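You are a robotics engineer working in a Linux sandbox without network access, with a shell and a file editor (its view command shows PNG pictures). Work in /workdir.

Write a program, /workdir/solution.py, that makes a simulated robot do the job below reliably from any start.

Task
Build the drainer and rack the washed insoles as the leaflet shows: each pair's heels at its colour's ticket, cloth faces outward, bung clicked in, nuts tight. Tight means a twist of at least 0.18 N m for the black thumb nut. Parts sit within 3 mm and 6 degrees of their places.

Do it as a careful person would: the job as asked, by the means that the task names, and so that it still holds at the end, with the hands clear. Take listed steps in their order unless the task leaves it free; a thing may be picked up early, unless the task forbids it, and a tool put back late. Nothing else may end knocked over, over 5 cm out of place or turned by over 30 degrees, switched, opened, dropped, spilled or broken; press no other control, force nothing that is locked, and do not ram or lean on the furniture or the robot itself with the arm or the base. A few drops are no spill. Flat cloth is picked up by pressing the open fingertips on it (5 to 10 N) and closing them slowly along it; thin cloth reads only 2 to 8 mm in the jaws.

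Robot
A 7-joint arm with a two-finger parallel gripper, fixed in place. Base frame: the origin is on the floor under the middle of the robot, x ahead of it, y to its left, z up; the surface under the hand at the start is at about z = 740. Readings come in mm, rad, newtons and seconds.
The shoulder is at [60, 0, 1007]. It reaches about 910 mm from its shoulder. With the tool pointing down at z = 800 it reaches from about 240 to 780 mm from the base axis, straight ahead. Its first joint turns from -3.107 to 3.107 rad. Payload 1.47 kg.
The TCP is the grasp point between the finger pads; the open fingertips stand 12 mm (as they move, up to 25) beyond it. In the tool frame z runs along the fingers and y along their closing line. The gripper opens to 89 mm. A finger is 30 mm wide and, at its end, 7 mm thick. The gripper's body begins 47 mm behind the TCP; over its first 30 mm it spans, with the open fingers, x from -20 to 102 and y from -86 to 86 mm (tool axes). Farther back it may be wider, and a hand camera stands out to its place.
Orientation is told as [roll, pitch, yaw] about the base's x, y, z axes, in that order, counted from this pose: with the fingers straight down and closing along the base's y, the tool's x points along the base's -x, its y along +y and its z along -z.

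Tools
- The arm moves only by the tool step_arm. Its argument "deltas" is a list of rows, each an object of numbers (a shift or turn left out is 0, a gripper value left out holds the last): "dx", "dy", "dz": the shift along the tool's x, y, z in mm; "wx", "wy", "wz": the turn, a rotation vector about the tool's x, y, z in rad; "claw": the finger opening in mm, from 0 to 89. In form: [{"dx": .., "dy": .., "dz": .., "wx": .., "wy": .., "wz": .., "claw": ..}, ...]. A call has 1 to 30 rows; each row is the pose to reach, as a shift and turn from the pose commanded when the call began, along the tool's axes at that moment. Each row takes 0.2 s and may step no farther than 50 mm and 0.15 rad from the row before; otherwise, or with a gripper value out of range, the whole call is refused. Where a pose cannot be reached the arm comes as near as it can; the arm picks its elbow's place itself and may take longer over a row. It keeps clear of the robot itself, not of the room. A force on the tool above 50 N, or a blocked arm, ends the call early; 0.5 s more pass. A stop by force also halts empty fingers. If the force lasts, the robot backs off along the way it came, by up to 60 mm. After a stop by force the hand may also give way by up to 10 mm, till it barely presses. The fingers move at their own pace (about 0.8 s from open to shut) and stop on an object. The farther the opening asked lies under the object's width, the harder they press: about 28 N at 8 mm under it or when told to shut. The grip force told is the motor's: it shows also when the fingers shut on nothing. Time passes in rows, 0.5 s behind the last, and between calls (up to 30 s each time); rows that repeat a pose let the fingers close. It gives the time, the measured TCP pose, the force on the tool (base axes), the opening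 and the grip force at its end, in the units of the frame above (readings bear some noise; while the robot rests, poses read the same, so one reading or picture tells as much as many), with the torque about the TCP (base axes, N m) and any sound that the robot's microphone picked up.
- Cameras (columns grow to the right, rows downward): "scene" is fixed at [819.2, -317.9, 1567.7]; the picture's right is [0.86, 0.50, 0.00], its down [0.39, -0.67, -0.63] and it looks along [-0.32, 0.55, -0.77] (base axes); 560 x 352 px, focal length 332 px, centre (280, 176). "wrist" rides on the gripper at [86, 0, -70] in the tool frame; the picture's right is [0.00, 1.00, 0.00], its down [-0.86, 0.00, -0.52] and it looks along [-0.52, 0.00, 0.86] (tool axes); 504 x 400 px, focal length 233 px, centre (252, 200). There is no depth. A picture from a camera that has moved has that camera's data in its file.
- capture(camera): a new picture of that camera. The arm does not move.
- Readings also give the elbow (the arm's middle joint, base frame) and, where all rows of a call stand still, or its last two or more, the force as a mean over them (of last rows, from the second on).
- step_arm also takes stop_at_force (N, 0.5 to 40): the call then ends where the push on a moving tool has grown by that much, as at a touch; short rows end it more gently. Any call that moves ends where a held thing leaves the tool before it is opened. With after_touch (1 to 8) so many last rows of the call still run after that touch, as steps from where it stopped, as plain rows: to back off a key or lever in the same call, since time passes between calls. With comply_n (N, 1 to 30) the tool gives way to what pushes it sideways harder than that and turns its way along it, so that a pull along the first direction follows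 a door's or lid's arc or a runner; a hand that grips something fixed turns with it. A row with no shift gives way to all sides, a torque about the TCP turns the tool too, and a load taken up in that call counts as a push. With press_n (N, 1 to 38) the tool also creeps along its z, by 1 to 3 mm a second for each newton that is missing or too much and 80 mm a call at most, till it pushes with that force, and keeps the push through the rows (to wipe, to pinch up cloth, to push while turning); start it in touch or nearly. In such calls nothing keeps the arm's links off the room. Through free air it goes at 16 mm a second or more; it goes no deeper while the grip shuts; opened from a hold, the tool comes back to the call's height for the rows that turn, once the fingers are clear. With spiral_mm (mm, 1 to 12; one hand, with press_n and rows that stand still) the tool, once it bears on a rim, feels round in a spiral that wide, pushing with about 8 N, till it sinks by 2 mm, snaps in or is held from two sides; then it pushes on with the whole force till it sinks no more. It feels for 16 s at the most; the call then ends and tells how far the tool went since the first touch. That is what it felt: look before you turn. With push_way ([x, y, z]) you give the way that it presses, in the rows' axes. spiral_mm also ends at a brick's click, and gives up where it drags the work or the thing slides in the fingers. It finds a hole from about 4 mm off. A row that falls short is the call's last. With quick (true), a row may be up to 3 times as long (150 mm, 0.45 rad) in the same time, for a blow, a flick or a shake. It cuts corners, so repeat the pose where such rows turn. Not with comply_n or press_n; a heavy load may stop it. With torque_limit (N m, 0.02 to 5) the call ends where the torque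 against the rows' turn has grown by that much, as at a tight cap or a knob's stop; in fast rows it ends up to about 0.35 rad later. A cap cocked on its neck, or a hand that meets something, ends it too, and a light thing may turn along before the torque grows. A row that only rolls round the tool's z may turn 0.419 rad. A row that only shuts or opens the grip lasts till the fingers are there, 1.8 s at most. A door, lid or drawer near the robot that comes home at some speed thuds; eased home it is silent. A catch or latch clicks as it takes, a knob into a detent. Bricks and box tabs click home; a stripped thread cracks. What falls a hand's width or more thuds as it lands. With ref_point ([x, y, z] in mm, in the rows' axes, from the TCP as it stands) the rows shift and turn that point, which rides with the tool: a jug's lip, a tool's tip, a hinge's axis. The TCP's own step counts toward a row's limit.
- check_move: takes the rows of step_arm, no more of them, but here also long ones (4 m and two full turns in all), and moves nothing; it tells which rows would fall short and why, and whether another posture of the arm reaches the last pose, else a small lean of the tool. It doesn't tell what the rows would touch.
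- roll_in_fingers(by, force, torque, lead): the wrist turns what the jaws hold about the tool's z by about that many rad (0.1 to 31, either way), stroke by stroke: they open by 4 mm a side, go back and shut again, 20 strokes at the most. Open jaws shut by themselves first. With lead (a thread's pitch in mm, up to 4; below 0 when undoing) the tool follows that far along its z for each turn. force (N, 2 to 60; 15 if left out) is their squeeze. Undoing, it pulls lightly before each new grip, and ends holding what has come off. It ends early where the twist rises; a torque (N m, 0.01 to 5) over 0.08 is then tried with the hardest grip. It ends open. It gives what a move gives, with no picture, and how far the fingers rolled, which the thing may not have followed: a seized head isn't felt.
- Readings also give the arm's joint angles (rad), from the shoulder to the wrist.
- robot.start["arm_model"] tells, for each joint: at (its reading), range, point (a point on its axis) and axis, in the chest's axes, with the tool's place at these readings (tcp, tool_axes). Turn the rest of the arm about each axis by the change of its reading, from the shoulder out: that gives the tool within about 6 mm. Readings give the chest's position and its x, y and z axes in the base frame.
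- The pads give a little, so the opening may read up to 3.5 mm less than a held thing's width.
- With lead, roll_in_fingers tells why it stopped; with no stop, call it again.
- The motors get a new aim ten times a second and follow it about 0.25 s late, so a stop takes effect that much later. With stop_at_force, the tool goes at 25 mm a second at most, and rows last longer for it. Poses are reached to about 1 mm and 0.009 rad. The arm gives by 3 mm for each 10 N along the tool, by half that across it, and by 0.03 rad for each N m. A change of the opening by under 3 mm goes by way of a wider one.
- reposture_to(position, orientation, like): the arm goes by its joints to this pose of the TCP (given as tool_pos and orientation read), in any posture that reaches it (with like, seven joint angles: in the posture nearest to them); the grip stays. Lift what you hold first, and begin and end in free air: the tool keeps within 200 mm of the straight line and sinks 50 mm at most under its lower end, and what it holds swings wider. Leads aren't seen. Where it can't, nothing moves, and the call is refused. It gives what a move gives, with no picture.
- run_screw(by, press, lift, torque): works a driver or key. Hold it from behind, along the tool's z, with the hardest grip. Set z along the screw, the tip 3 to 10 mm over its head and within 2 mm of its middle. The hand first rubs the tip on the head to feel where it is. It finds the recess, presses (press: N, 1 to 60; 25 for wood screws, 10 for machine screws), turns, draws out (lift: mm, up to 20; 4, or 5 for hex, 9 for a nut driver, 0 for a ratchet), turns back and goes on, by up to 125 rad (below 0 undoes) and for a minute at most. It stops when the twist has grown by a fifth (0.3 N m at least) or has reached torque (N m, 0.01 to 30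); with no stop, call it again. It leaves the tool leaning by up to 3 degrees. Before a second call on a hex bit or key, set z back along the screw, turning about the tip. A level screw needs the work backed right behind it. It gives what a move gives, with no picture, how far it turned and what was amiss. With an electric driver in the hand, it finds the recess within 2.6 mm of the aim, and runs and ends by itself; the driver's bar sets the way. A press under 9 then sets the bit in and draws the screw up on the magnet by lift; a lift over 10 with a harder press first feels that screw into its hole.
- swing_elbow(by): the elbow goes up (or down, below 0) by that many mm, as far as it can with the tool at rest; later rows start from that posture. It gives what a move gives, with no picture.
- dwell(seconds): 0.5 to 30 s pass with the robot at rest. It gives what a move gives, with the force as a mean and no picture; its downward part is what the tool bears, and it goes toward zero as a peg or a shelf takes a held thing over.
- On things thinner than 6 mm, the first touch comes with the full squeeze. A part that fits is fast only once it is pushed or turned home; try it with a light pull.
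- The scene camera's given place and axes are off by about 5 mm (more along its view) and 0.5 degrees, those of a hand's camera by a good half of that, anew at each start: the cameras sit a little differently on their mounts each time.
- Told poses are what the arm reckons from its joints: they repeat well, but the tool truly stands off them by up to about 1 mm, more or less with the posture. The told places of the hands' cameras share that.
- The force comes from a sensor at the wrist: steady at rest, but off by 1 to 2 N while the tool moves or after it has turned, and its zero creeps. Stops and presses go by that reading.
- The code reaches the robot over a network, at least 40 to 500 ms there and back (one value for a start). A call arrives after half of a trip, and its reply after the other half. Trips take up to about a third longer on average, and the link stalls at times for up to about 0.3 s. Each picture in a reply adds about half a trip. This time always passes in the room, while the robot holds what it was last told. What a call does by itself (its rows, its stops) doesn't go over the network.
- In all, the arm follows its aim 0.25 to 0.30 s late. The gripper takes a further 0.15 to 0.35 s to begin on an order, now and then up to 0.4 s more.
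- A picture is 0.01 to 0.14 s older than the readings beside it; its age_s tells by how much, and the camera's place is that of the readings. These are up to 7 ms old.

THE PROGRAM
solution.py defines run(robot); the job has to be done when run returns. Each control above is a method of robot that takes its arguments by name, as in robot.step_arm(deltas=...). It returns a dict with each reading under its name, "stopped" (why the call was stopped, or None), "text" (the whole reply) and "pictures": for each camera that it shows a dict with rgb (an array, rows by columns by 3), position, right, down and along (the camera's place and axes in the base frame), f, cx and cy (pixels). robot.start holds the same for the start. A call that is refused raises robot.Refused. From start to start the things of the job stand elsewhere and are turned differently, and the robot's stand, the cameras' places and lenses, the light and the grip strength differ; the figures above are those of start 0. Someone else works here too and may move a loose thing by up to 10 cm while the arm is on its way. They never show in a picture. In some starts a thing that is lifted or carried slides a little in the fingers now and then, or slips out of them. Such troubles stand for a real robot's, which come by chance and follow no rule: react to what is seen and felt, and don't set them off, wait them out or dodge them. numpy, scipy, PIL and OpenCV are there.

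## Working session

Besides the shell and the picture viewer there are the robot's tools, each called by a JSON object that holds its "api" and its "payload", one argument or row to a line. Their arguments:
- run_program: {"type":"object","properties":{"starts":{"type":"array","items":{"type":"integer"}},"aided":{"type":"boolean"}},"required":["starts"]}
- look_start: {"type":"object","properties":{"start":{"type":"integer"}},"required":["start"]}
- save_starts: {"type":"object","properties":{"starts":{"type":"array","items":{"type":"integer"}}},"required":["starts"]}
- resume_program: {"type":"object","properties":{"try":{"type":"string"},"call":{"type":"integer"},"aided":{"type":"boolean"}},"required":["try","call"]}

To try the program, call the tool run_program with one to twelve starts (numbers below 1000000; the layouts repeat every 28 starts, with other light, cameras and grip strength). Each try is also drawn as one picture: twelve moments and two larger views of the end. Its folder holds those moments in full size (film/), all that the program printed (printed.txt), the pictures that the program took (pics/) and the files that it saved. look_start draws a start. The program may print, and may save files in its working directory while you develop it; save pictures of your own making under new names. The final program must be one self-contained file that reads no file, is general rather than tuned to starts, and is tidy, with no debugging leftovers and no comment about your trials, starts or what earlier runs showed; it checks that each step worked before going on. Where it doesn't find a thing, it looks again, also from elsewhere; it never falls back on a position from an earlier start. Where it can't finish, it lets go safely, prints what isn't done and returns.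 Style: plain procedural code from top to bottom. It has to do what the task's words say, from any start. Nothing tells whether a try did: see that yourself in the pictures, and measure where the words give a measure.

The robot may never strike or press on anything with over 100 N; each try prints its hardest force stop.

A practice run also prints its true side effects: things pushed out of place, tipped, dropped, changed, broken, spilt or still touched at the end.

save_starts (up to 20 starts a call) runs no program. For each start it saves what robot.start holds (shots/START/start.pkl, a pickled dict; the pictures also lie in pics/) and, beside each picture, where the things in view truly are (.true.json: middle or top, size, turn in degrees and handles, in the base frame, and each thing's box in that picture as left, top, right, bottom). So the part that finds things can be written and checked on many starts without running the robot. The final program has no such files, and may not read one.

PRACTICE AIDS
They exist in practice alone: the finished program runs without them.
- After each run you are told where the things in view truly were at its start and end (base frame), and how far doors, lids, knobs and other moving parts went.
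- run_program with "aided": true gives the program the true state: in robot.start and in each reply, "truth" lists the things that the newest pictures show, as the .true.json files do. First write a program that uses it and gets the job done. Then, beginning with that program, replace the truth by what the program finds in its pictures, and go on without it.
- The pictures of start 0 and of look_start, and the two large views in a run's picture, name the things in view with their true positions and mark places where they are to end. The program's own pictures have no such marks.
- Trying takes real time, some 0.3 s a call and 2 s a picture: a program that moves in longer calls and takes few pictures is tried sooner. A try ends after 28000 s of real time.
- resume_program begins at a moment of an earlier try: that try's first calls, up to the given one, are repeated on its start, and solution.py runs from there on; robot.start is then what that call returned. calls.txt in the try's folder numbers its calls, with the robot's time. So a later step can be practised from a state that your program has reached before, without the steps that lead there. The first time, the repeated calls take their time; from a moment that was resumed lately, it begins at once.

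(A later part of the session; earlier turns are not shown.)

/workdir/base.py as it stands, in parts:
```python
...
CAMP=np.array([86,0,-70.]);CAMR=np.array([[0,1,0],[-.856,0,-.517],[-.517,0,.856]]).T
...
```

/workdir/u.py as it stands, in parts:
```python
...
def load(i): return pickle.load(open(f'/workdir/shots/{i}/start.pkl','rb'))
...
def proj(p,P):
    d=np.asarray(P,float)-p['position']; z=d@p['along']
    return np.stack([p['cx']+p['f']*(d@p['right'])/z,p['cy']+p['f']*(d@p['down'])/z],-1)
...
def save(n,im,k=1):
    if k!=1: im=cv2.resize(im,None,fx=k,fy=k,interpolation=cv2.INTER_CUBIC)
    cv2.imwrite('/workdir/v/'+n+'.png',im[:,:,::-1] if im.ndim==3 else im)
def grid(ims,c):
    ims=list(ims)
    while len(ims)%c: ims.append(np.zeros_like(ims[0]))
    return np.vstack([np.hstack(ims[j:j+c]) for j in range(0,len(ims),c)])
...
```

```bash
cd /workdir; grep -E "^(go|out|stopp)" runs/006_start1/printed.txt | cut -c1-170 | head -52; grep name runs/006_start1/printed.txt | grep -vE "insole|ticket"; python3 - <<'E'
from u import *
P=pickle.load(open('runs/006_start1/pics.pkl','rb'))
print([(i,p['tag']) for i,p in enumerate(P)])
save('a',grid([p['rgb'][:300] for p in P[:20]],4))
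save('b',grid([p['rgb'][:300] for p in P[20:41]],4))
E
```

```text
go [ 449.2  -24.3 1023.1] err [-0.9  0.3 -0.6] [-0.002  -0.002   0.0026] [0.1, 0.0, 0.1] 88.8 3.3 [-0.468, -0.325, 0.354, 2.189, 0.119, 1.26, 2.436]
go [ 485.8  -43.4 1023.1] err [-0.8  0.2 -0.3] [-0.004  -0.001  -0.0004] [0.2, -0.1, 0.3] 88.8 6.6 [-0.36, -0.175, 0.237, 2.061, 0.044, 1.253, 1.36]
go [ 522.5   -4.  1023.1] err [-0.1  0.8 -0.1] [-0.004  -0.002   0.0036] [0.0, 0.3, 0.6] 88.8 10.5 [-0.227, -0.054, 0.215, 1.939, 0.009, 1.258, -0.01]
go [ 485.8   35.4 1023.1] err [-0.3  0.2  0.1] [-0.004  -0.002  -0.0006] [0.2, 0.1, 0.3] 88.8 14.4 [-0.099, -0.176, 0.171, 2.066, 0.028, 1.246, -1.442]
go [ 449.2   16.3 1023.1] err [-0.2  1.  -0.1] [-0.002  -0.002   0.0024] [0.0, -0.3, 0.1] 88.8 17.7 [-0.045, -0.302, 0.079, 2.189, 0.024, 1.253, -2.574]
go [ 4.768e+02 -3.000e-01  9.337e+02] err [-0.6  0.4 -0.4] [-0.002  -0.002   0.0044] [-0.1, 0.1, 0.0] 88.8 20.1 [-0.054, -0.14, 0.052, 2.295, 0.009, 0.984, -2.604]
go [483.5   3.2 933.7] err [-0.6  0.2 -0.1] [ 0.      0.     -0.0006] [-0.2, 0.0, 0.4] 88.8 23.4 [-0.105, -0.117, 0.11, 2.269, 0.016, 0.988, -1.504]
go [490.2  -4.  933.7] err [-0.3  0.5 -0.6] [ 0.004  -0.002   0.0016] [0.2, 0.2, 0.6] 88.8 27.3 [-0.175, -0.093, 0.161, 2.244, 0.021, 0.991, -0.024]
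go [483.5 -11.2 933.7] err [-0.4 -0.3 -0.2] [-0.     -0.003  -0.0004] [0.0, 0.4, 0.6] 88.8 31.2 [-0.244, -0.117, 0.211, 2.269, 0.033, 0.988, 1.445]
go [476.8  -7.7 933.7] err [-1.   0.5 -0.5] [-0.002   0.     -0.0024] [-0.2, -0.1, 0.2] 88.8 34.5 [-0.3, -0.143, 0.274, 2.293, 0.049, 0.988, 2.541]
go [477.3  -7.2 933.7] err [-0.4  0.5 -0.5] [-0.002   0.     -0.0024] [-0.3, -0.1, 0.1] 88.8 35.9 [-0.3, -0.14, 0.276, 2.29, 0.047, 0.988, 2.543]
go [477.8  -6.7 933.7] err [-0.3  0.5 -0.7] [-0.002   0.     -0.0024] [0.0, -0.2, 0.0] 88.8 37.0 [-0.3, -0.138, 0.276, 2.288, 0.047, 0.988, 2.545]
go [478.3  -6.2 933.7] err [-0.8 -0.1 -0.6] [-0.002   0.     -0.0024] [-0.2, 0.1, 0.2] 88.8 38.1 [-0.3, -0.138, 0.276, 2.288, 0.047, 0.988, 2.545]
go [478.8  -5.7 933.7] err [-0.5  0.3 -0.7] [-0.002   0.     -0.0024] [-0.2, 0.1, 0.4] 88.8 39.2 [-0.298, -0.134, 0.278, 2.285, 0.045, 0.988, 2.548]
go [478.3  -6.2 933.7] err [ 0.   0.8 -0.6] [-0.002   0.     -0.0024] [0.0, 0.2, 0.3] 88.8 40.3 [-0.298, -0.134, 0.278, 2.285, 0.045, 0.988, 2.548]
go [477.8  -6.7 933.7] err [-0.4  0.6 -0.6] [-0.002   0.     -0.0024] [0.0, 0.1, 0.2] 88.8 41.4 [-0.3, -0.138, 0.276, 2.288, 0.047, 0.988, 2.545]
go [477.3  -7.2 933.7] err [-0.7  0.6 -0.5] [-0.002   0.     -0.0024] [-0.3, 0.0, 0.3] 88.8 42.5 [-0.3, -0.141, 0.274, 2.29, 0.047, 0.988, 2.543]
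go [476.8  -7.7 933.7] err [-0.2  1.2 -0.6] [-0.002   0.     -0.0024] [-0.2, -0.2, 0.3] 88.8 43.6 [-0.3, -0.14, 0.274, 2.29, 0.047, 0.988, 2.543]
go [448.1  -4.  797.3] err [-0.8  0.7  0.2] [-0.002   0.002   0.0016] [0.3, 0.2, 0.6] 88.8 50.0 [-0.086, 0.051, 0.077, 2.546, -0.009, 0.543, 0.0]
go [493.3  -4.  824.3] err [-0.6  0.2  0.1] [-0.0012 -0.001   0.0014] [0.2, 0.0, 0.3] 88.8 52.5 [-0.068, 0.461, 0.07, 1.836, -0.031, 1.347, 0.017]
go [308.1  -4.  802.3] err [-0.4 -0.2 -0.4] [ 0.004  -0.003   0.0004] [0.2, -0.2, 0.7] 88.8 55.2 [-0.063, -0.447, 0.059, 3.011, 0.052, 0.579, -0.054]
go [350.  -45.9 802.3] err [-0.9  0.  -0.2] [0.002  0.     0.0014] [0.0, 0.3, 0.5] 88.8 61.0 [0.284, -0.29, -0.497, 2.859, -0.262, 0.557, -1.541]
stopped in row 3: the force on the tool passed its limit at 50 N (the readings are from after the stop); the commanded pose is now the measured one
go [ 505.2 -114.6  868.1] err [0. 0. 0.] [0. 0. 0.] [0.1, 0.6, 0.5] 88.8 66.8 [0.045, -0.037, -0.311, 2.496, 0.159, 0.4, -0.4]
go [ 474.  -129.4  949.5] err [-0.5 -0.5  0.2] [-0.0013 -0.004  -0.0063] [0.2, 0.1, 0.3] 88.8 71.1 [-0.122, -0.033, -0.269, 2.122, 0.19, 1.152, 1.018]
go [ 461.4 -143.   949.5] err [ 0.3 -0.2 -0.2] [ 0.0061 -0.004  -0.0045] [0.1, 0.2, 1.0] 88.8 75.0 [-0.084, 0.03, -0.23, 2.03, -0.052, 1.279, -0.3]
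go [ 474.  -156.6  949.5] err [ 0.5 -0.5  0.2] [ 0.0035  0.006  -0.0026] [0.1, 0.3, 0.7] 88.8 79.0 [-0.044, -0.096, -0.229, 2.213, -0.253, 1.0, -1.637]
go [ 511.4 -232.   916.4] err [ 0.5 -0.3 -0.4] [-0.     -0.003  -0.0024] [0.3, 0.3, 0.6] 88.8 85.7 [-0.136, 0.19, -0.36, 1.972, 0.082, 0.993, 0.962]
go [ 504.  -240.   916.4] err [ 0.7 -0.6 -0.4] [ 0.003  -0.002  -0.0016] [0.4, 0.3, 0.8] 88.8 89.7 [-0.258, 0.176, -0.251, 1.983, 0.056, 0.991, -0.538]
go [ 511.4 -248.   916.4] err [ 0.6 -0.1 -0.7] [ 0.      0.007  -0.0016] [0.4, 0.3, 0.6] 88.8 93.6 [-0.377, 0.204, -0.136, 1.941, 0.038, 1.002, -2.032]
go [ 451.3 -293.2  862.5] err [ 0.1  0.1 -0.7] [-0.0001 -0.006  -0.0039] [0.2, -0.1, 0.1] 88.8 100.6 [-0.393, 0.529, -0.487, 1.693, 0.531, 1.443, 0.428]
go [ 344.4 -264.   831.7] err [ 0.3 -0.3 -0.4] [-0.006  -0.007  -0.0014] [0.1, 0.2, 0.4] 88.8 104.7 [-0.229, -0.038, -0.524, 2.515, -0.021, 0.665, 1.663]
go [ 289.2 -262.4  831.7] err [ 0.8  0.1 -0.4] [ 0.004  -0.003  -0.0024] [0.2, 0.1, 0.7] 88.8 110.3 [0.058, -0.26, -0.941, 2.642, -0.326, 0.686, 0.19]
go [ 289.2 -317.6  831.7] err [ 0.4 -0.5 -0.9] [ 0.005   0.002  -0.0026] [0.2, 0.3, 0.7] 88.8 116.0 [0.607, -0.572, -1.545, 2.449, -0.773, 0.883, -1.176]
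go [ 475.4 -450.4  792.9] err [ 0.9  0.4 -1.7] [-0.005  -0.002  -0.0024] [-0.1, 0.1, 0.6] 88.8 123.2 [1.887, -0.775, -2.588, 1.566, -0.468, 0.942, 1.85]
go [ 410.4 -448.5  792.9] err [ 1.2 -0.2 -1.8] [ 0.002  -0.002  -0.0044] [0.2, 0.3, 0.9] 88.8 127.7 [1.532, -0.761, -2.306, 1.772, -0.689, 0.932, 0.321]
go [ 410.4 -513.5  792.9] err [ 1.3  0.1 -1.9] [ 0.003   0.002  -0.0046] [-0.1, 0.2, 0.9] 88.8 132.2 [1.471, -1.042, -2.114, 1.475, -0.932, 1.166, -1.286]
go [ 426.7 -502.   803. ] err [ 1.4  0.3 -2. ] [-0.0027 -0.004   0.0005] [0.3, 0.0, 0.1] 88.8 139.6 [1.634, -1.08, -2.456, 1.133, -0.051, 1.326, 1.166]
out of reach, approached as far as the arm can: row 4 (row 4: the arm is stretched; short by 22.0 mm and 0.07 rad)
go [ 462.5 -512.   848.1] err [0. 0. 0.] [0. 0. 0.] [0.1, -0.4, 0.3] 88.8 141.4 [1.908, -1.319, -2.461, 0.436, -0.119, 1.745, 1.136]
out of reach, approached as far as the arm can: row 1 (row 1: the arm is stretched; short by 25.0 mm and 0.0 rad)
go [ 461.7 -510.7  860.6] err [0. 0. 0.] [0. 0. 0.] [0.0, 0.3, 0.6] 88.8 142.6 [1.951, -1.354, -2.464, 0.307, -0.119, 1.82, 1.14]
out of reach, approached as far as the arm can: row 2 (row 2: the arm is stretched; short by 34.0 mm and 0.0 rad)
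go [ 460.5 -508.1  891.9] err [0. 0. 0.] [0. 0. 0.] [0.3, 0.3, -0.2] 88.8 144.1 [1.908, -1.243, -2.499, 0.447, -0.059, 1.792, 1.155]
out of reach, approached as far as the arm can: row 1 (row 1: the arm is stretched; short by 23.0 mm and 0.0 rad)
go [ 459.9 -506.8  903.6] err [0. 0. 0.] [0. 0. 0.] [0.4, 0.1, 0.1] 88.8 145.2 [1.906, -1.227, -2.491, 0.443, -0.059, 1.808, 1.164]
out of reach, approached as far as the arm can: row 1 (row 1: the arm is stretched; short by 18.0 mm and 0.0 rad)
go [ 459.4 -505.4  914.4] err [0. 0. 0.] [0. 0. 0.] [0.2, -0.1, 0.4] 88.8 146.5 [1.943, -1.258, -2.496, 0.333, -0.061, 1.869, 1.171]
out of reach, approached as far as the arm can: row 1 (row 1: the arm is stretched; short by 12.0 mm and 0.0 rad)
go [ 458.4 -503.6  924.3] err [0. 0. 0.] [0. 0. 0.] [0.2, 0.1, 0.0] 88.8 147.6 [1.918, -1.216, -2.494, 0.398, -0.052, 1.854, 1.18]
out of reach, approached as far as the arm can: row 1 (row 1: the arm is stretched; short by 32.0 mm and 0.0 rad)
go [ 457.6 -503.1  928.5] err [0. 0. 0.] [0. 0. 0.] [0.3, 0.1, 0.5] 88.8 148.7 [1.943, -1.241, -2.496, 0.326, -0.056, 1.89, 1.182]
{'name': 'drainer pan', 'centre': [483.0, -4.0, 824.0], 'size': [304.0, 288.0, 169.0], 'yaw': -90.0, 'tilt': 0, 'foot_top_z': [740.0, 909.0]}
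{'name': 'slotted comb', 'centre': [512.0, -204.0, 764.0], 'size': [238.0, 14.0, 48.0], 'yaw': 4.0, 'tilt': 0, 'foot_top_z': [740.0, 788.0]}
{'name': 'slotted comb', 'centre': [509.0, -270.0, 764.0], 'size': [238.0, 14.0, 48.0], 'yaw': 14.0, 'tilt': 0, 'foot_top_z': [740.0, 788.0]}
{'name': 'carrying handle', 'centre': [676.0, -412.0, 746.0], 'size': [304.0, 26.0, 12.0], 'yaw': -93.0, 'tilt': 0, 'foot_top_z': [740.0, 752.0]}
[(0, 'pan'), (1, 'pan'), (2, 'pan'), (3, 'pan'), (4, 'pan'), (5, 'pan'), (6, 'pan'), (7, 'pan'), (8, 'pan'), (9, 'pan'), (10, 'hole'), (11, 'hole'), (12, 'slot'), (13, 'slot'), (14, 'brk'), (15, 'rod'), (16, 'rod'), (17, 'rod'), (18, 'comb'), (19, 'comb'), (20, 'comb'), (21, 'comb'), (22, 'tick'), (23, 'tick'), (24, 'tick'), (25, 'bung'), (26, 'bung'), (27, 'bung'), (28, 'bung'), (29, 'nut'), (30, 'post'), (31, 'post'), (32, 'post'), (33, 'handle'), (34, 'handle'), (35, 'handle'), (36, 'crate'), (37, 'crate'), (38, 'crate'), (39, 'crate'), (40, 'crate'), (41, 'fing'), (42, 'fing'), (43, 'fing'), (44, 'fing'), (45, 'fing'), (46, 'hand'), (47, 'hand'), (48, 'hand')]
```

View /workdir/v/a.png

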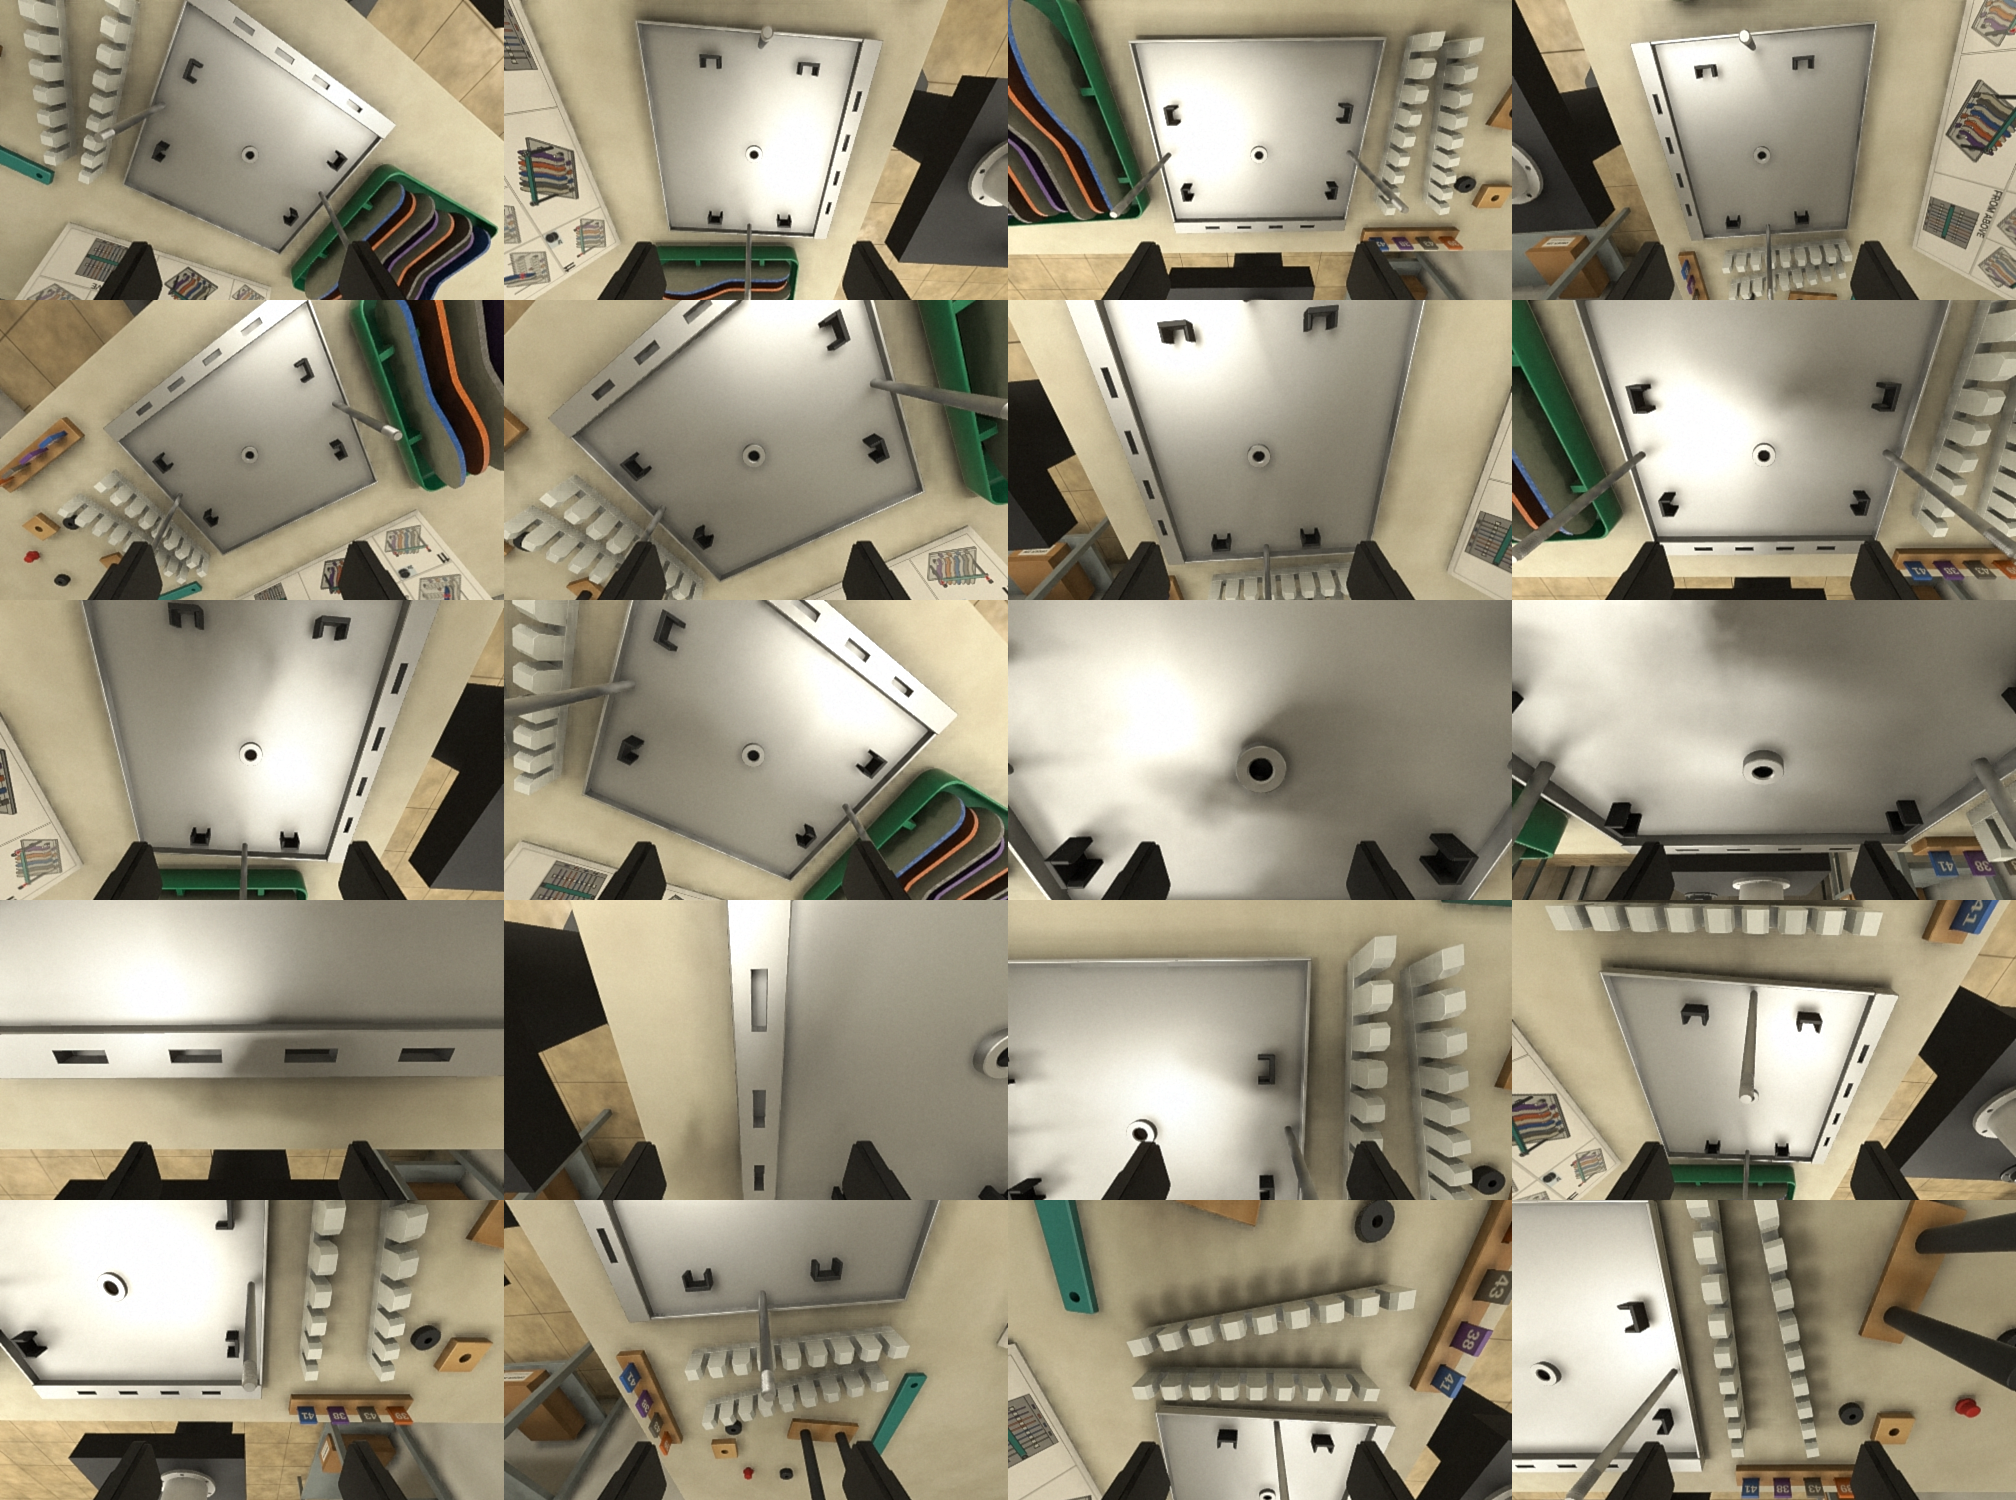

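View /workdir/v/b.png

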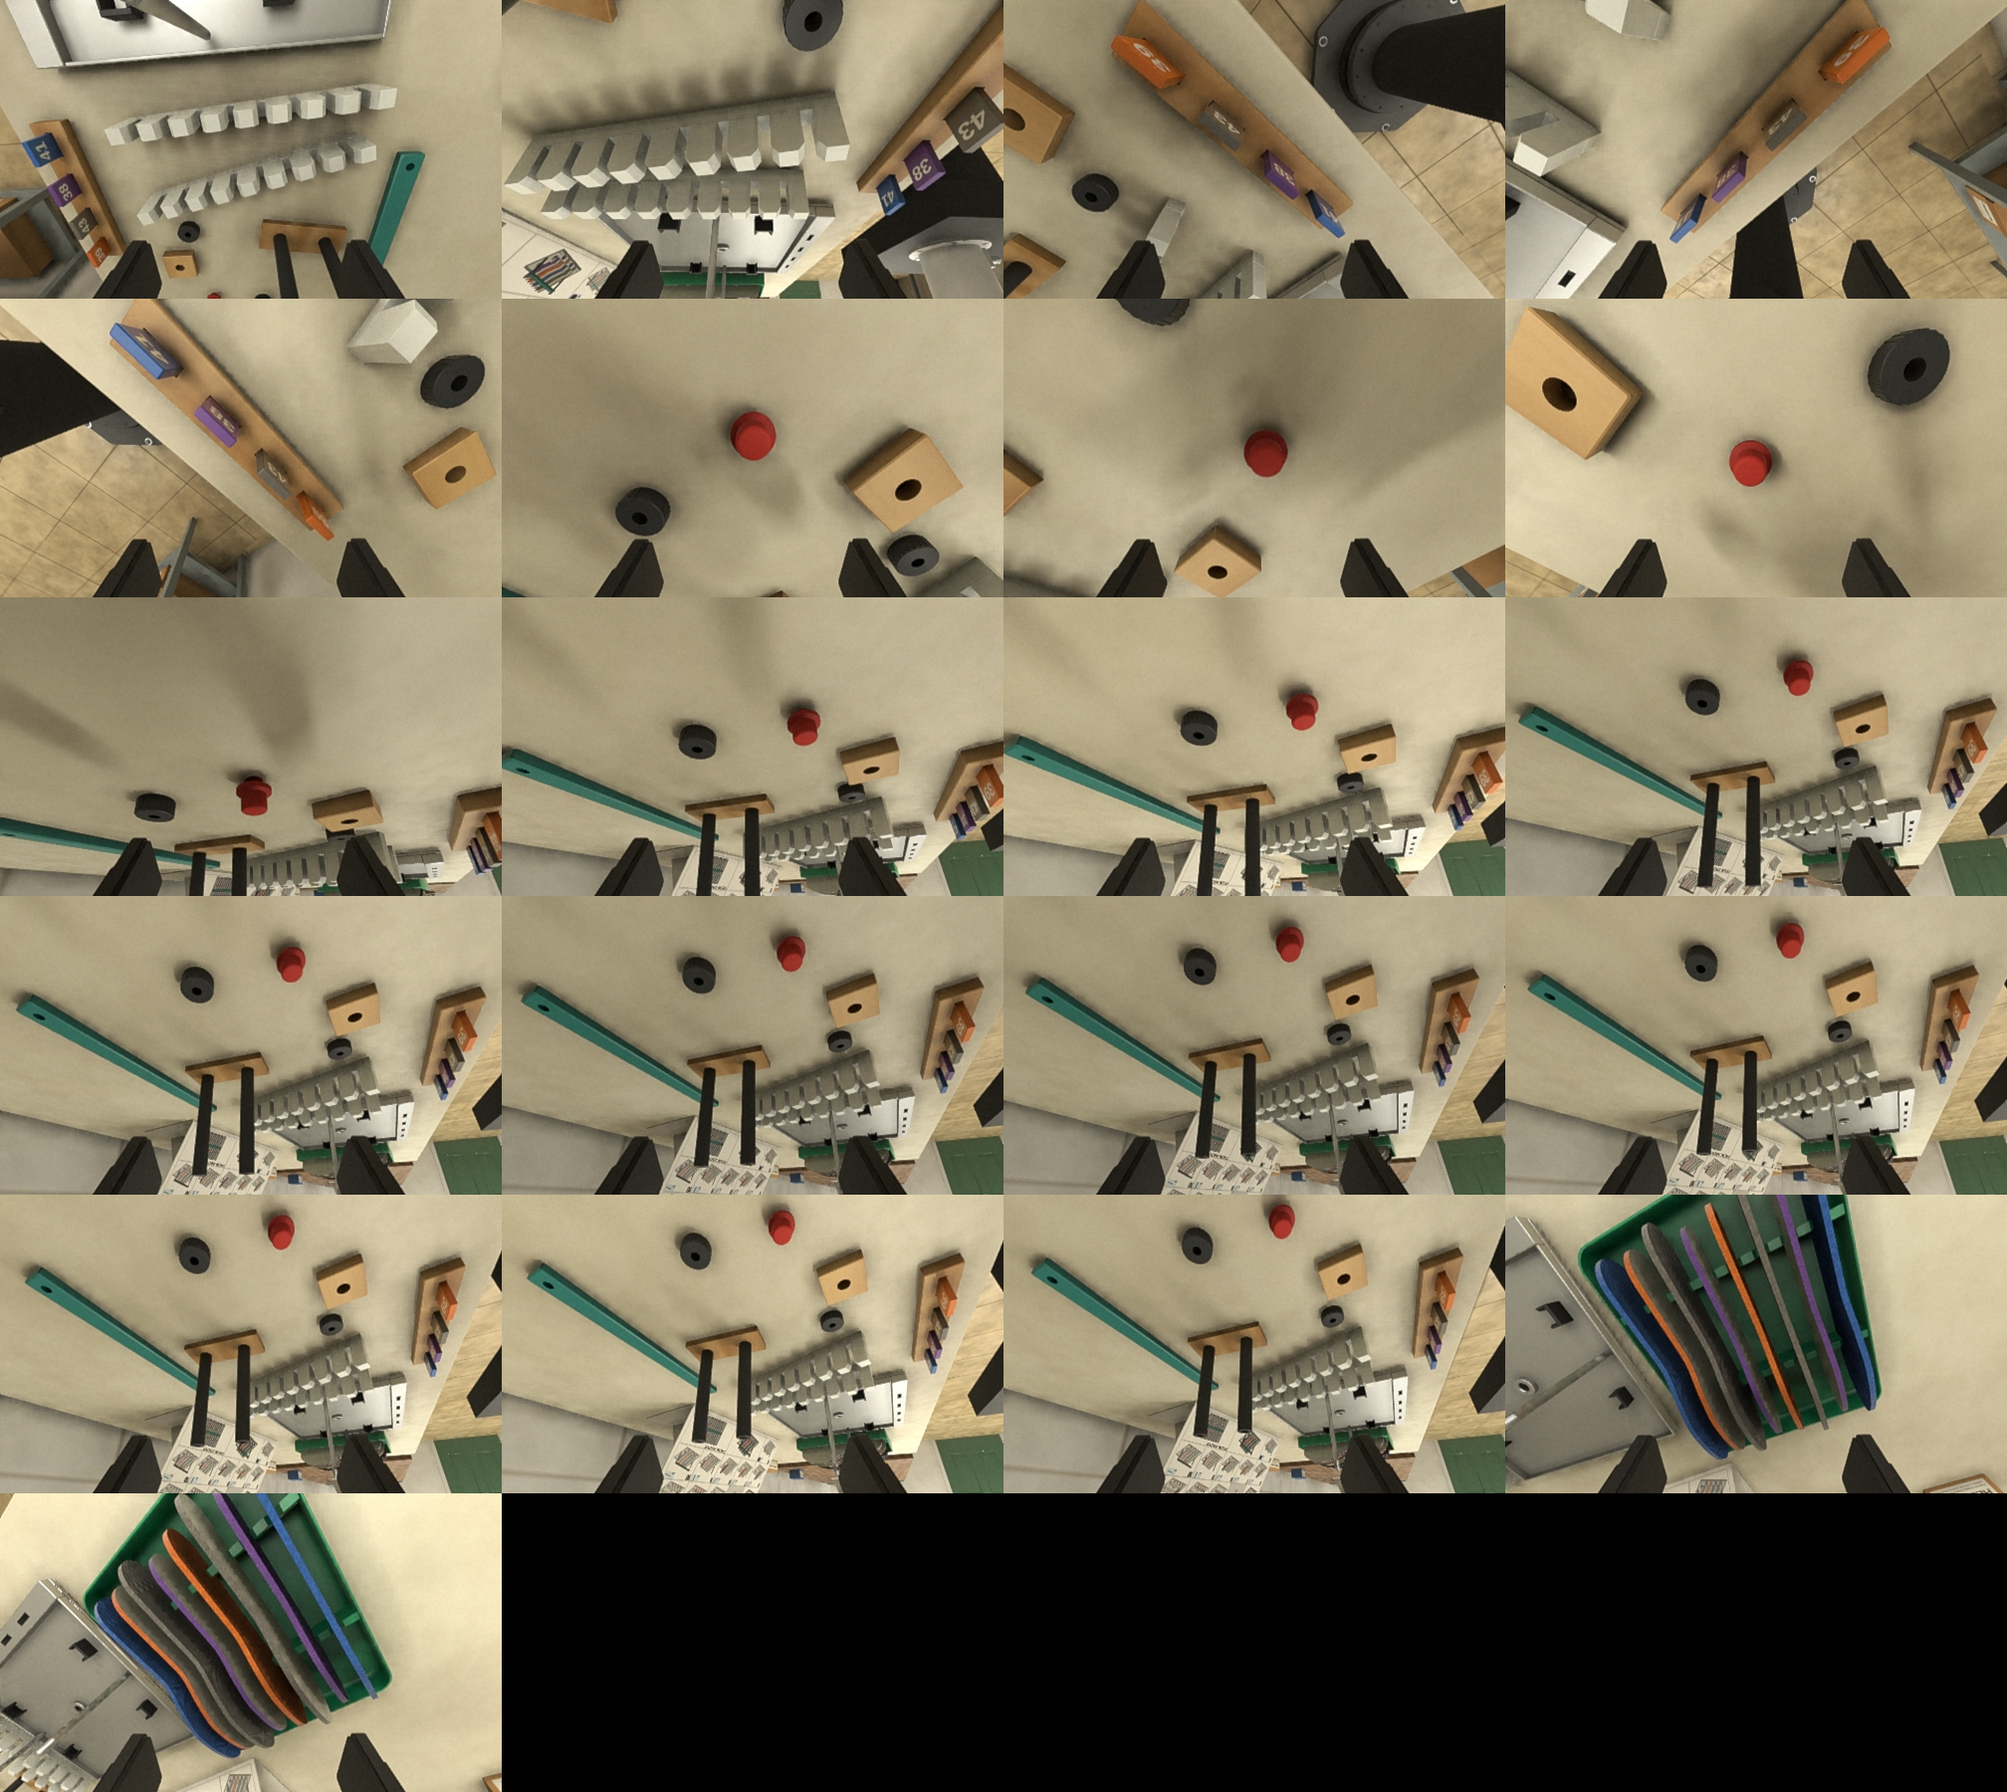

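```bash
cd /workdir; cat > ba.py <<'E'
from u import *
from scipy.optimize import least_squares
from scipy.spatial.transform import Rotation as Rot
import sys
def corr(p,c):
    A=np.c_[p['right'],p['down'],p['along']];q=dict(p);q['position']=p['position']+A@c[:3]
    B=A@Rot.from_rotvec(c[3:6]/1000).as_matrix();q['right'],q['down'],q['along']=B.T
    if len(c)>6:q['f']=p['f']+c[6]
    return q
def calib(P,ns=(6,7,8)):
    sift=cv2.SIFT_create(contrastThreshold=0.015)
    mask=np.full((800,1008),255,np.uint8);mask[470:,:340]=0;mask[470:,660:]=0;mask[750:]=0
    F=[]
    for p in P:
        k,d=sift.detectAndCompute(cv2.resize(cv2.cvtColor(p['rgb'],cv2.COLOR_RGB2GRAY),None,fx=2,fy=2,interpolation=cv2.INTER_CUBIC),mask)
        F.append(((np.array([x.pt for x in k])+.25)/2,d))
    M=[]
    bf=cv2.BFMatcher()
    def epi(a,b,ua,ub,k=0):
        def rr(p,u):
            x=(u-[p['cx'],p['cy']])/p['f'];x=x*(1+k*(x**2).sum(1))[:,None]
            r=p['along']+x[:,:1]*p['right']+x[:,1:]*p['down'];return r/np.linalg.norm(r,axis=1)[:,None]
        ra,rb=rr(a,ua),rr(b,ub);t=b['position']-a['position'];t=t/np.linalg.norm(t)
        na=np.cross(t,ra);nb=np.cross(t,rb)
        return 233*(na*rb).sum(1)/np.sqrt((na**2).sum(1)+(nb**2).sum(1))
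    for i in range(len(P)):
        for j in range(i):
            if np.linalg.norm(P[i]['position']-P[j]['position'])<30: continue
            m=[a for a,b in bf.knnMatch(F[i][1],F[j][1],k=2) if a.distance<.65*b.distance]
            if len(m)<8: continue
            ua=F[i][0][[a.queryIdx for a in m]];ub=F[j][0][[a.trainIdx for a in m]]
            ok=abs(epi(P[i],P[j],ua,ub))<8
            if ok.sum()>=8:M.append((i,j,ua[ok],ub[ok]))
    print(len(M),sum(len(m[2]) for m in M))
    out=[]
    for n in ns:
        def res(c):
            Q=[corr(p,c) for p in P]
            return np.concatenate([epi(Q[i],Q[j],a,b,c[7]/100 if n>7 else 0) for i,j,a,b in M])
        r=least_squares(res,np.zeros(n),loss='soft_l1',f_scale=.5);r=least_squares(res,r.x,loss='cauchy',f_scale=.3)
        print(np.round(r.x,2),np.median(abs(r.fun)),np.median(abs(res(r.x*0))),np.round(np.sqrt(np.diag(np.linalg.inv(r.jac.T@r.jac)))*.3,2));out.append(r.x)
    return out
if __name__=='__main__':
    P=pickle.load(open('runs/006_start1/pics.pkl','rb'))
    for p in P[:8]: print(np.round(p['tR'].T@(p['position']-p['tp']),2),np.round(p['tR'].T@p['along'],4),np.round(p['tR'].T@p['right'],4))
    calib(P[:29]+P[39:42])
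E
time python3 ba.py
```

```text
[ 85.01   0.38 -70.47] [-5.186e-01 -6.000e-04  8.550e-01] [-2.e-04  1.e+00  7.e-04]
[ 85.44  -1.04 -70.29] [-0.5187 -0.0013  0.855 ] [0.0015 1.     0.0023]
[ 86.96  -0.63 -70.28] [-0.516  -0.0011  0.8565] [8.0e-04 1.0e+00 1.8e-03]
[ 87.34   1.15 -70.47] [-5.161e-01  3.000e-04  8.565e-01] [8.e-04 1.e+00 1.e-04]
[ 85.8    0.98 -70.57] [-5.168e-01  7.000e-04  8.561e-01] [-8.0e-04  1.0e+00 -1.2e-03]
[ 85.75   0.73 -70.87] [-0.5173  0.0013  0.8558] [ 8.e-04  1.e+00 -1.e-03]
[ 87.28   0.98 -70.4 ] [-0.5163  0.0011  0.8564] [ 1.e-03  1.e+00 -7.e-04]
[ 87.26  -0.62 -70.37] [-0.5163 -0.      0.8563] [6.e-04 1.e+00 4.e-04]
78 2250
[-0.29  0.71  2.18  1.79  7.27 -2.5 ] 0.28071841723793095 0.7406725294729545 [0.11 0.4  0.48 0.35 0.31 0.39]
[-0.3   0.54  1.58  1.41  7.26 -2.42  0.58] 0.2817967917551859 0.7406725294729545 [0.11 0.35 0.55 0.34 0.3  0.38 0.25]
[-0.3   0.79  1.22  1.94  7.2  -2.29  0.54 -0.2 ] 0.2838958439216878 0.7406725294729545 [0.11 0.38 0.59 0.46 0.3  0.38 0.24 0.11]
real	0m13.791s
user	0m22.675s
sys	0m0.721s
```

```bash
cd /workdir; python3 - <<'E'
from ba import *
from base import CAMP,CAMR
P=pickle.load(open('runs/006_start1/pics.pkl','rb'))
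np.set_printoptions(suppress=True,precision=2)
CR=Rot.from_matrix(CAMR).as_matrix()
for p in P[:46]:
    A=np.c_[p['right'],p['down'],p['along']]
    print(p['tp'],p['position']-p['tp']-p['tR']@CAMP,1000*Rot.from_matrix(A@(p['tR']@CR).T).as_rotvec())
for p in P:
    p['position']=p['tp']+p['tR']@CAMP;p['right'],p['down'],p['along']=(p['tR']@CR).T
calib(P[:29]+P[39:42],(6,))
E
```

```text
[ 448.3  -24.  1022.5] [0.66 0.83 0.47] [ 0.41 -2.   -0.18]
[ 485.   -43.2 1022.8] [1.   0.63 0.29] [ 2.11 -2.2   1.45]
[ 522.4   -3.2 1023. ] [0.96 0.63 0.27] [ 1.75 -1.15  0.78]
[ 485.5   35.6 1023.2] [1.24 1.25 0.47] [1.05 0.05 0.83]
[ 449.    17.3 1023. ] [0.68 0.74 0.57] [ 1.17 -0.44 -0.75]
[476.2   0.1 933.3] [0.59 0.49 0.87] [ 0.68 -0.86  0.79]
[482.9   3.4 933.6] [1.07 1.21 0.4 ] [ 0.78 -0.74  1.06]
[489.9  -3.5 933.1] [1.26 0.62 0.37] [ 0.43 -0.81  0.63]
[483.1 -11.5 933.5] [1.07 0.49 0.46] [ 1.96 -1.86  0.93]
[475.8  -7.2 933.2] [0.91 0.63 0.2 ] [ 1.08 -1.6   0.72]
[447.3  -3.3 797.5] [1.14 0.8  0.23] [ 1.91 -0.25  0.49]
[492.7  -3.8 824.4] [1.55 0.83 0.11] [ 1.43 -0.6   0.48]
[307.7  -4.2 801.9] [1.09 1.02 0.46] [ 0.61 -0.75  0.9 ]
[349.1 -45.9 802.1] [0.77 0.9  0.6 ] [ 1.16 -1.68  2.  ]
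[ 505.2 -114.6  868.1] [1.08 0.54 0.74] [ 3.4  -2.82  1.36]
[ 473.5 -129.9  949.7] [1.11 0.5  0.27] [ 0.89 -2.22  0.58]
[ 461.7 -143.2  949.3] [1.1  0.74 0.48] [ 1.51 -1.14  1.16]
[ 474.5 -157.1  949.7] [1.15 0.97 0.49] [ 0.67 -2.09  0.07]
[ 511.9 -232.3  916. ] [1.29 0.48 0.66] [ 0.81 -2.06  1.13]
[ 504.7 -240.6  916. ] [1.36 0.67 0.47] [ 1.51 -2.45  0.49]
[ 512.  -248.1  915.7] [1.19 1.2  0.6 ] [ 0.32 -0.64 -0.31]
[ 451.4 -293.1  861.8] [0.94 0.35 0.15] [ 1.83 -1.69 -0.58]
[ 344.7 -264.3  831.3] [0.71 0.62 0.4 ] [ 0.41 -0.93  0.45]
[ 290.  -262.3  831.3] [1.19 0.19 0.36] [ 2.24 -0.17  0.02]
[ 289.6 -318.1  830.8] [1.39 0.7  0.63] [ 1.48 -1.02  0.73]
[ 476.3 -450.   791.2] [0.94 0.79 0.37] [ 1.57 -1.66 -1.01]
[ 411.6 -448.7  791.1] [0.91 0.93 0.27] [ 1.54 -0.92  0.07]
[ 411.7 -513.4  791. ] [1.01 1.08 0.23] [ 1.36 -1.92 -0.11]
[ 428.1 -501.7  801. ] [1.04 0.46 0.23] [ 1.2  -0.77 -0.14]
[ 462.5 -512.   848.1] [0.63 0.6  0.11] [ 1.46 -1.42 -0.34]
[ 461.7 -510.7  860.6] [0.43 0.6  0.11] [ 0.63 -2.13 -0.63]
[ 460.5 -508.1  891.9] [0.65 0.14 1.07] [ 1.65 -2.86  0.07]
[ 459.9 -506.8  903.6] [0.57 0.48 0.48] [ 1.04 -1.57  1.22]
[ 459.4 -505.4  914.4] [ 1.21  0.83 -0.44] [ 2.41 -0.06  1.89]
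[ 458.4 -503.6  924.3] [0.49 0.11 0.87] [ 0.81 -1.53  0.29]
[ 457.6 -503.1  928.5] [0.81 0.53 0.26] [ 1.6  -0.43  0.38]
[ 456.3 -501.5  938.6] [0.99 0.09 0.86] [ 0.84 -2.46 -0.47]
[ 455.6 -500.7  943.7] [1.42 0.63 0.37] [ 1.28 -0.66  1.37]
[ 455.3 -498.9  950.1] [0.52 0.13 1.67] [-0.44 -1.82 -0.51]
[522.4 315.3 965.8] [0.84 1.02 0.6 ] [ 0.47 -1.94 -0.32]
[526.2 355.  965.4] [1.28 0.79 0.39] [ 1.1  -0.6  -0.11]
[ 479.8   -0.2 1001.5] [1.48 0.77 0.36] [ 1.28 -0.08 -0.09]
[ 479.8   -0.2 1001.5] [1.48 0.77 0.36] [ 1.28 -0.08 -0.09]
[ 479.8   -0.2 1001.5] [1.48 0.77 0.36] [ 1.35 -0.17  0.01]
[ 479.8   -0.2 1001.5] [1.48 0.77 0.36] [ 1.35 -0.08  0.01]
[ 479.8   -0.2 1001.5] [1.48 0.77 0.36] [ 1.35 -0.08  0.01]
78 2250
[-0.03  1.34  1.47  2.48  5.47 -2.01] 0.270802526818319 0.624048071457995 [0.12 0.44 0.54 0.37 0.33 0.38]
```

```bash
cd /workdir; cat >> u.py <<'E'
def plane(p,o,ex,ey,w,h,res=0.2,g=10):
    X,Y=np.meshgrid(np.arange(-w/2,w/2,res)+res/2,-(np.arange(-h/2,h/2,res)+res/2))
    P=np.array(o,float)+X[...,None]*np.array(ex)+Y[...,None]*np.array(ey)
    uv=proj(p,P).astype(np.float32)-0.5
    im=cv2.remap(p['rgb'],uv[...,0],uv[...,1],cv2.INTER_CUBIC)
    im=(255*(im/255.)**.75).astype(np.uint8)
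    if g:
      for x in np.arange(-(w//2//g)*g,w/2,g):
        for y in np.arange(-(h//2//g)*g,h/2,g):
            cv2.circle(im,(int((x+w/2)/res),int((h/2-y)/res)),3 if x==0 and y==0 else 1,(255,0,0) if x%(5*g) or y%(5*g) else (0,0,255),-1)
    return im
E
cat > d6.py <<'E'
from ba import *
np.set_printoptions(suppress=True,precision=2)
P=[corr(p,np.array([-0.29,0.71,2.18,1.79,7.27,-2.5])) for p in pickle.load(open('runs/006_start1/pics.pkl','rb'))]
E
python3 - <<'E'
from d6 import *
X=[0,-1,0];Y=[1,0,0];Z=[0,0,1]
a=np.radians(14);c=[np.cos(a),np.sin(a),0]
def pl(i,o,ex=X,ey=Y): return plane(P[i],o,ex,ey,60,60,.125,5)
ims=[pl(10,[483,-4,752]),pl(11,[483,-4,752]),pl(12,[350,-31,754]),pl(13,[350,-85,754]),
pl(14,[540,-120,765]),pl(5,[418,112,765]),pl(14,[615,-145,754]),pl(17,[485,-143,900],Y,Z),
pl(15,[485,-143,909]),pl(21,np.array([509,-270,765])+np.array(c)*-95+np.array([c[1],-c[0],0])*7,c,Z),pl(28,[438,-484,755],[np.sin(-2.2),-np.cos(-2.2),0],Z),pl(25,[438,-484,762])]
save('a',grid(ims,4))
E
```

```text
(no output)
```

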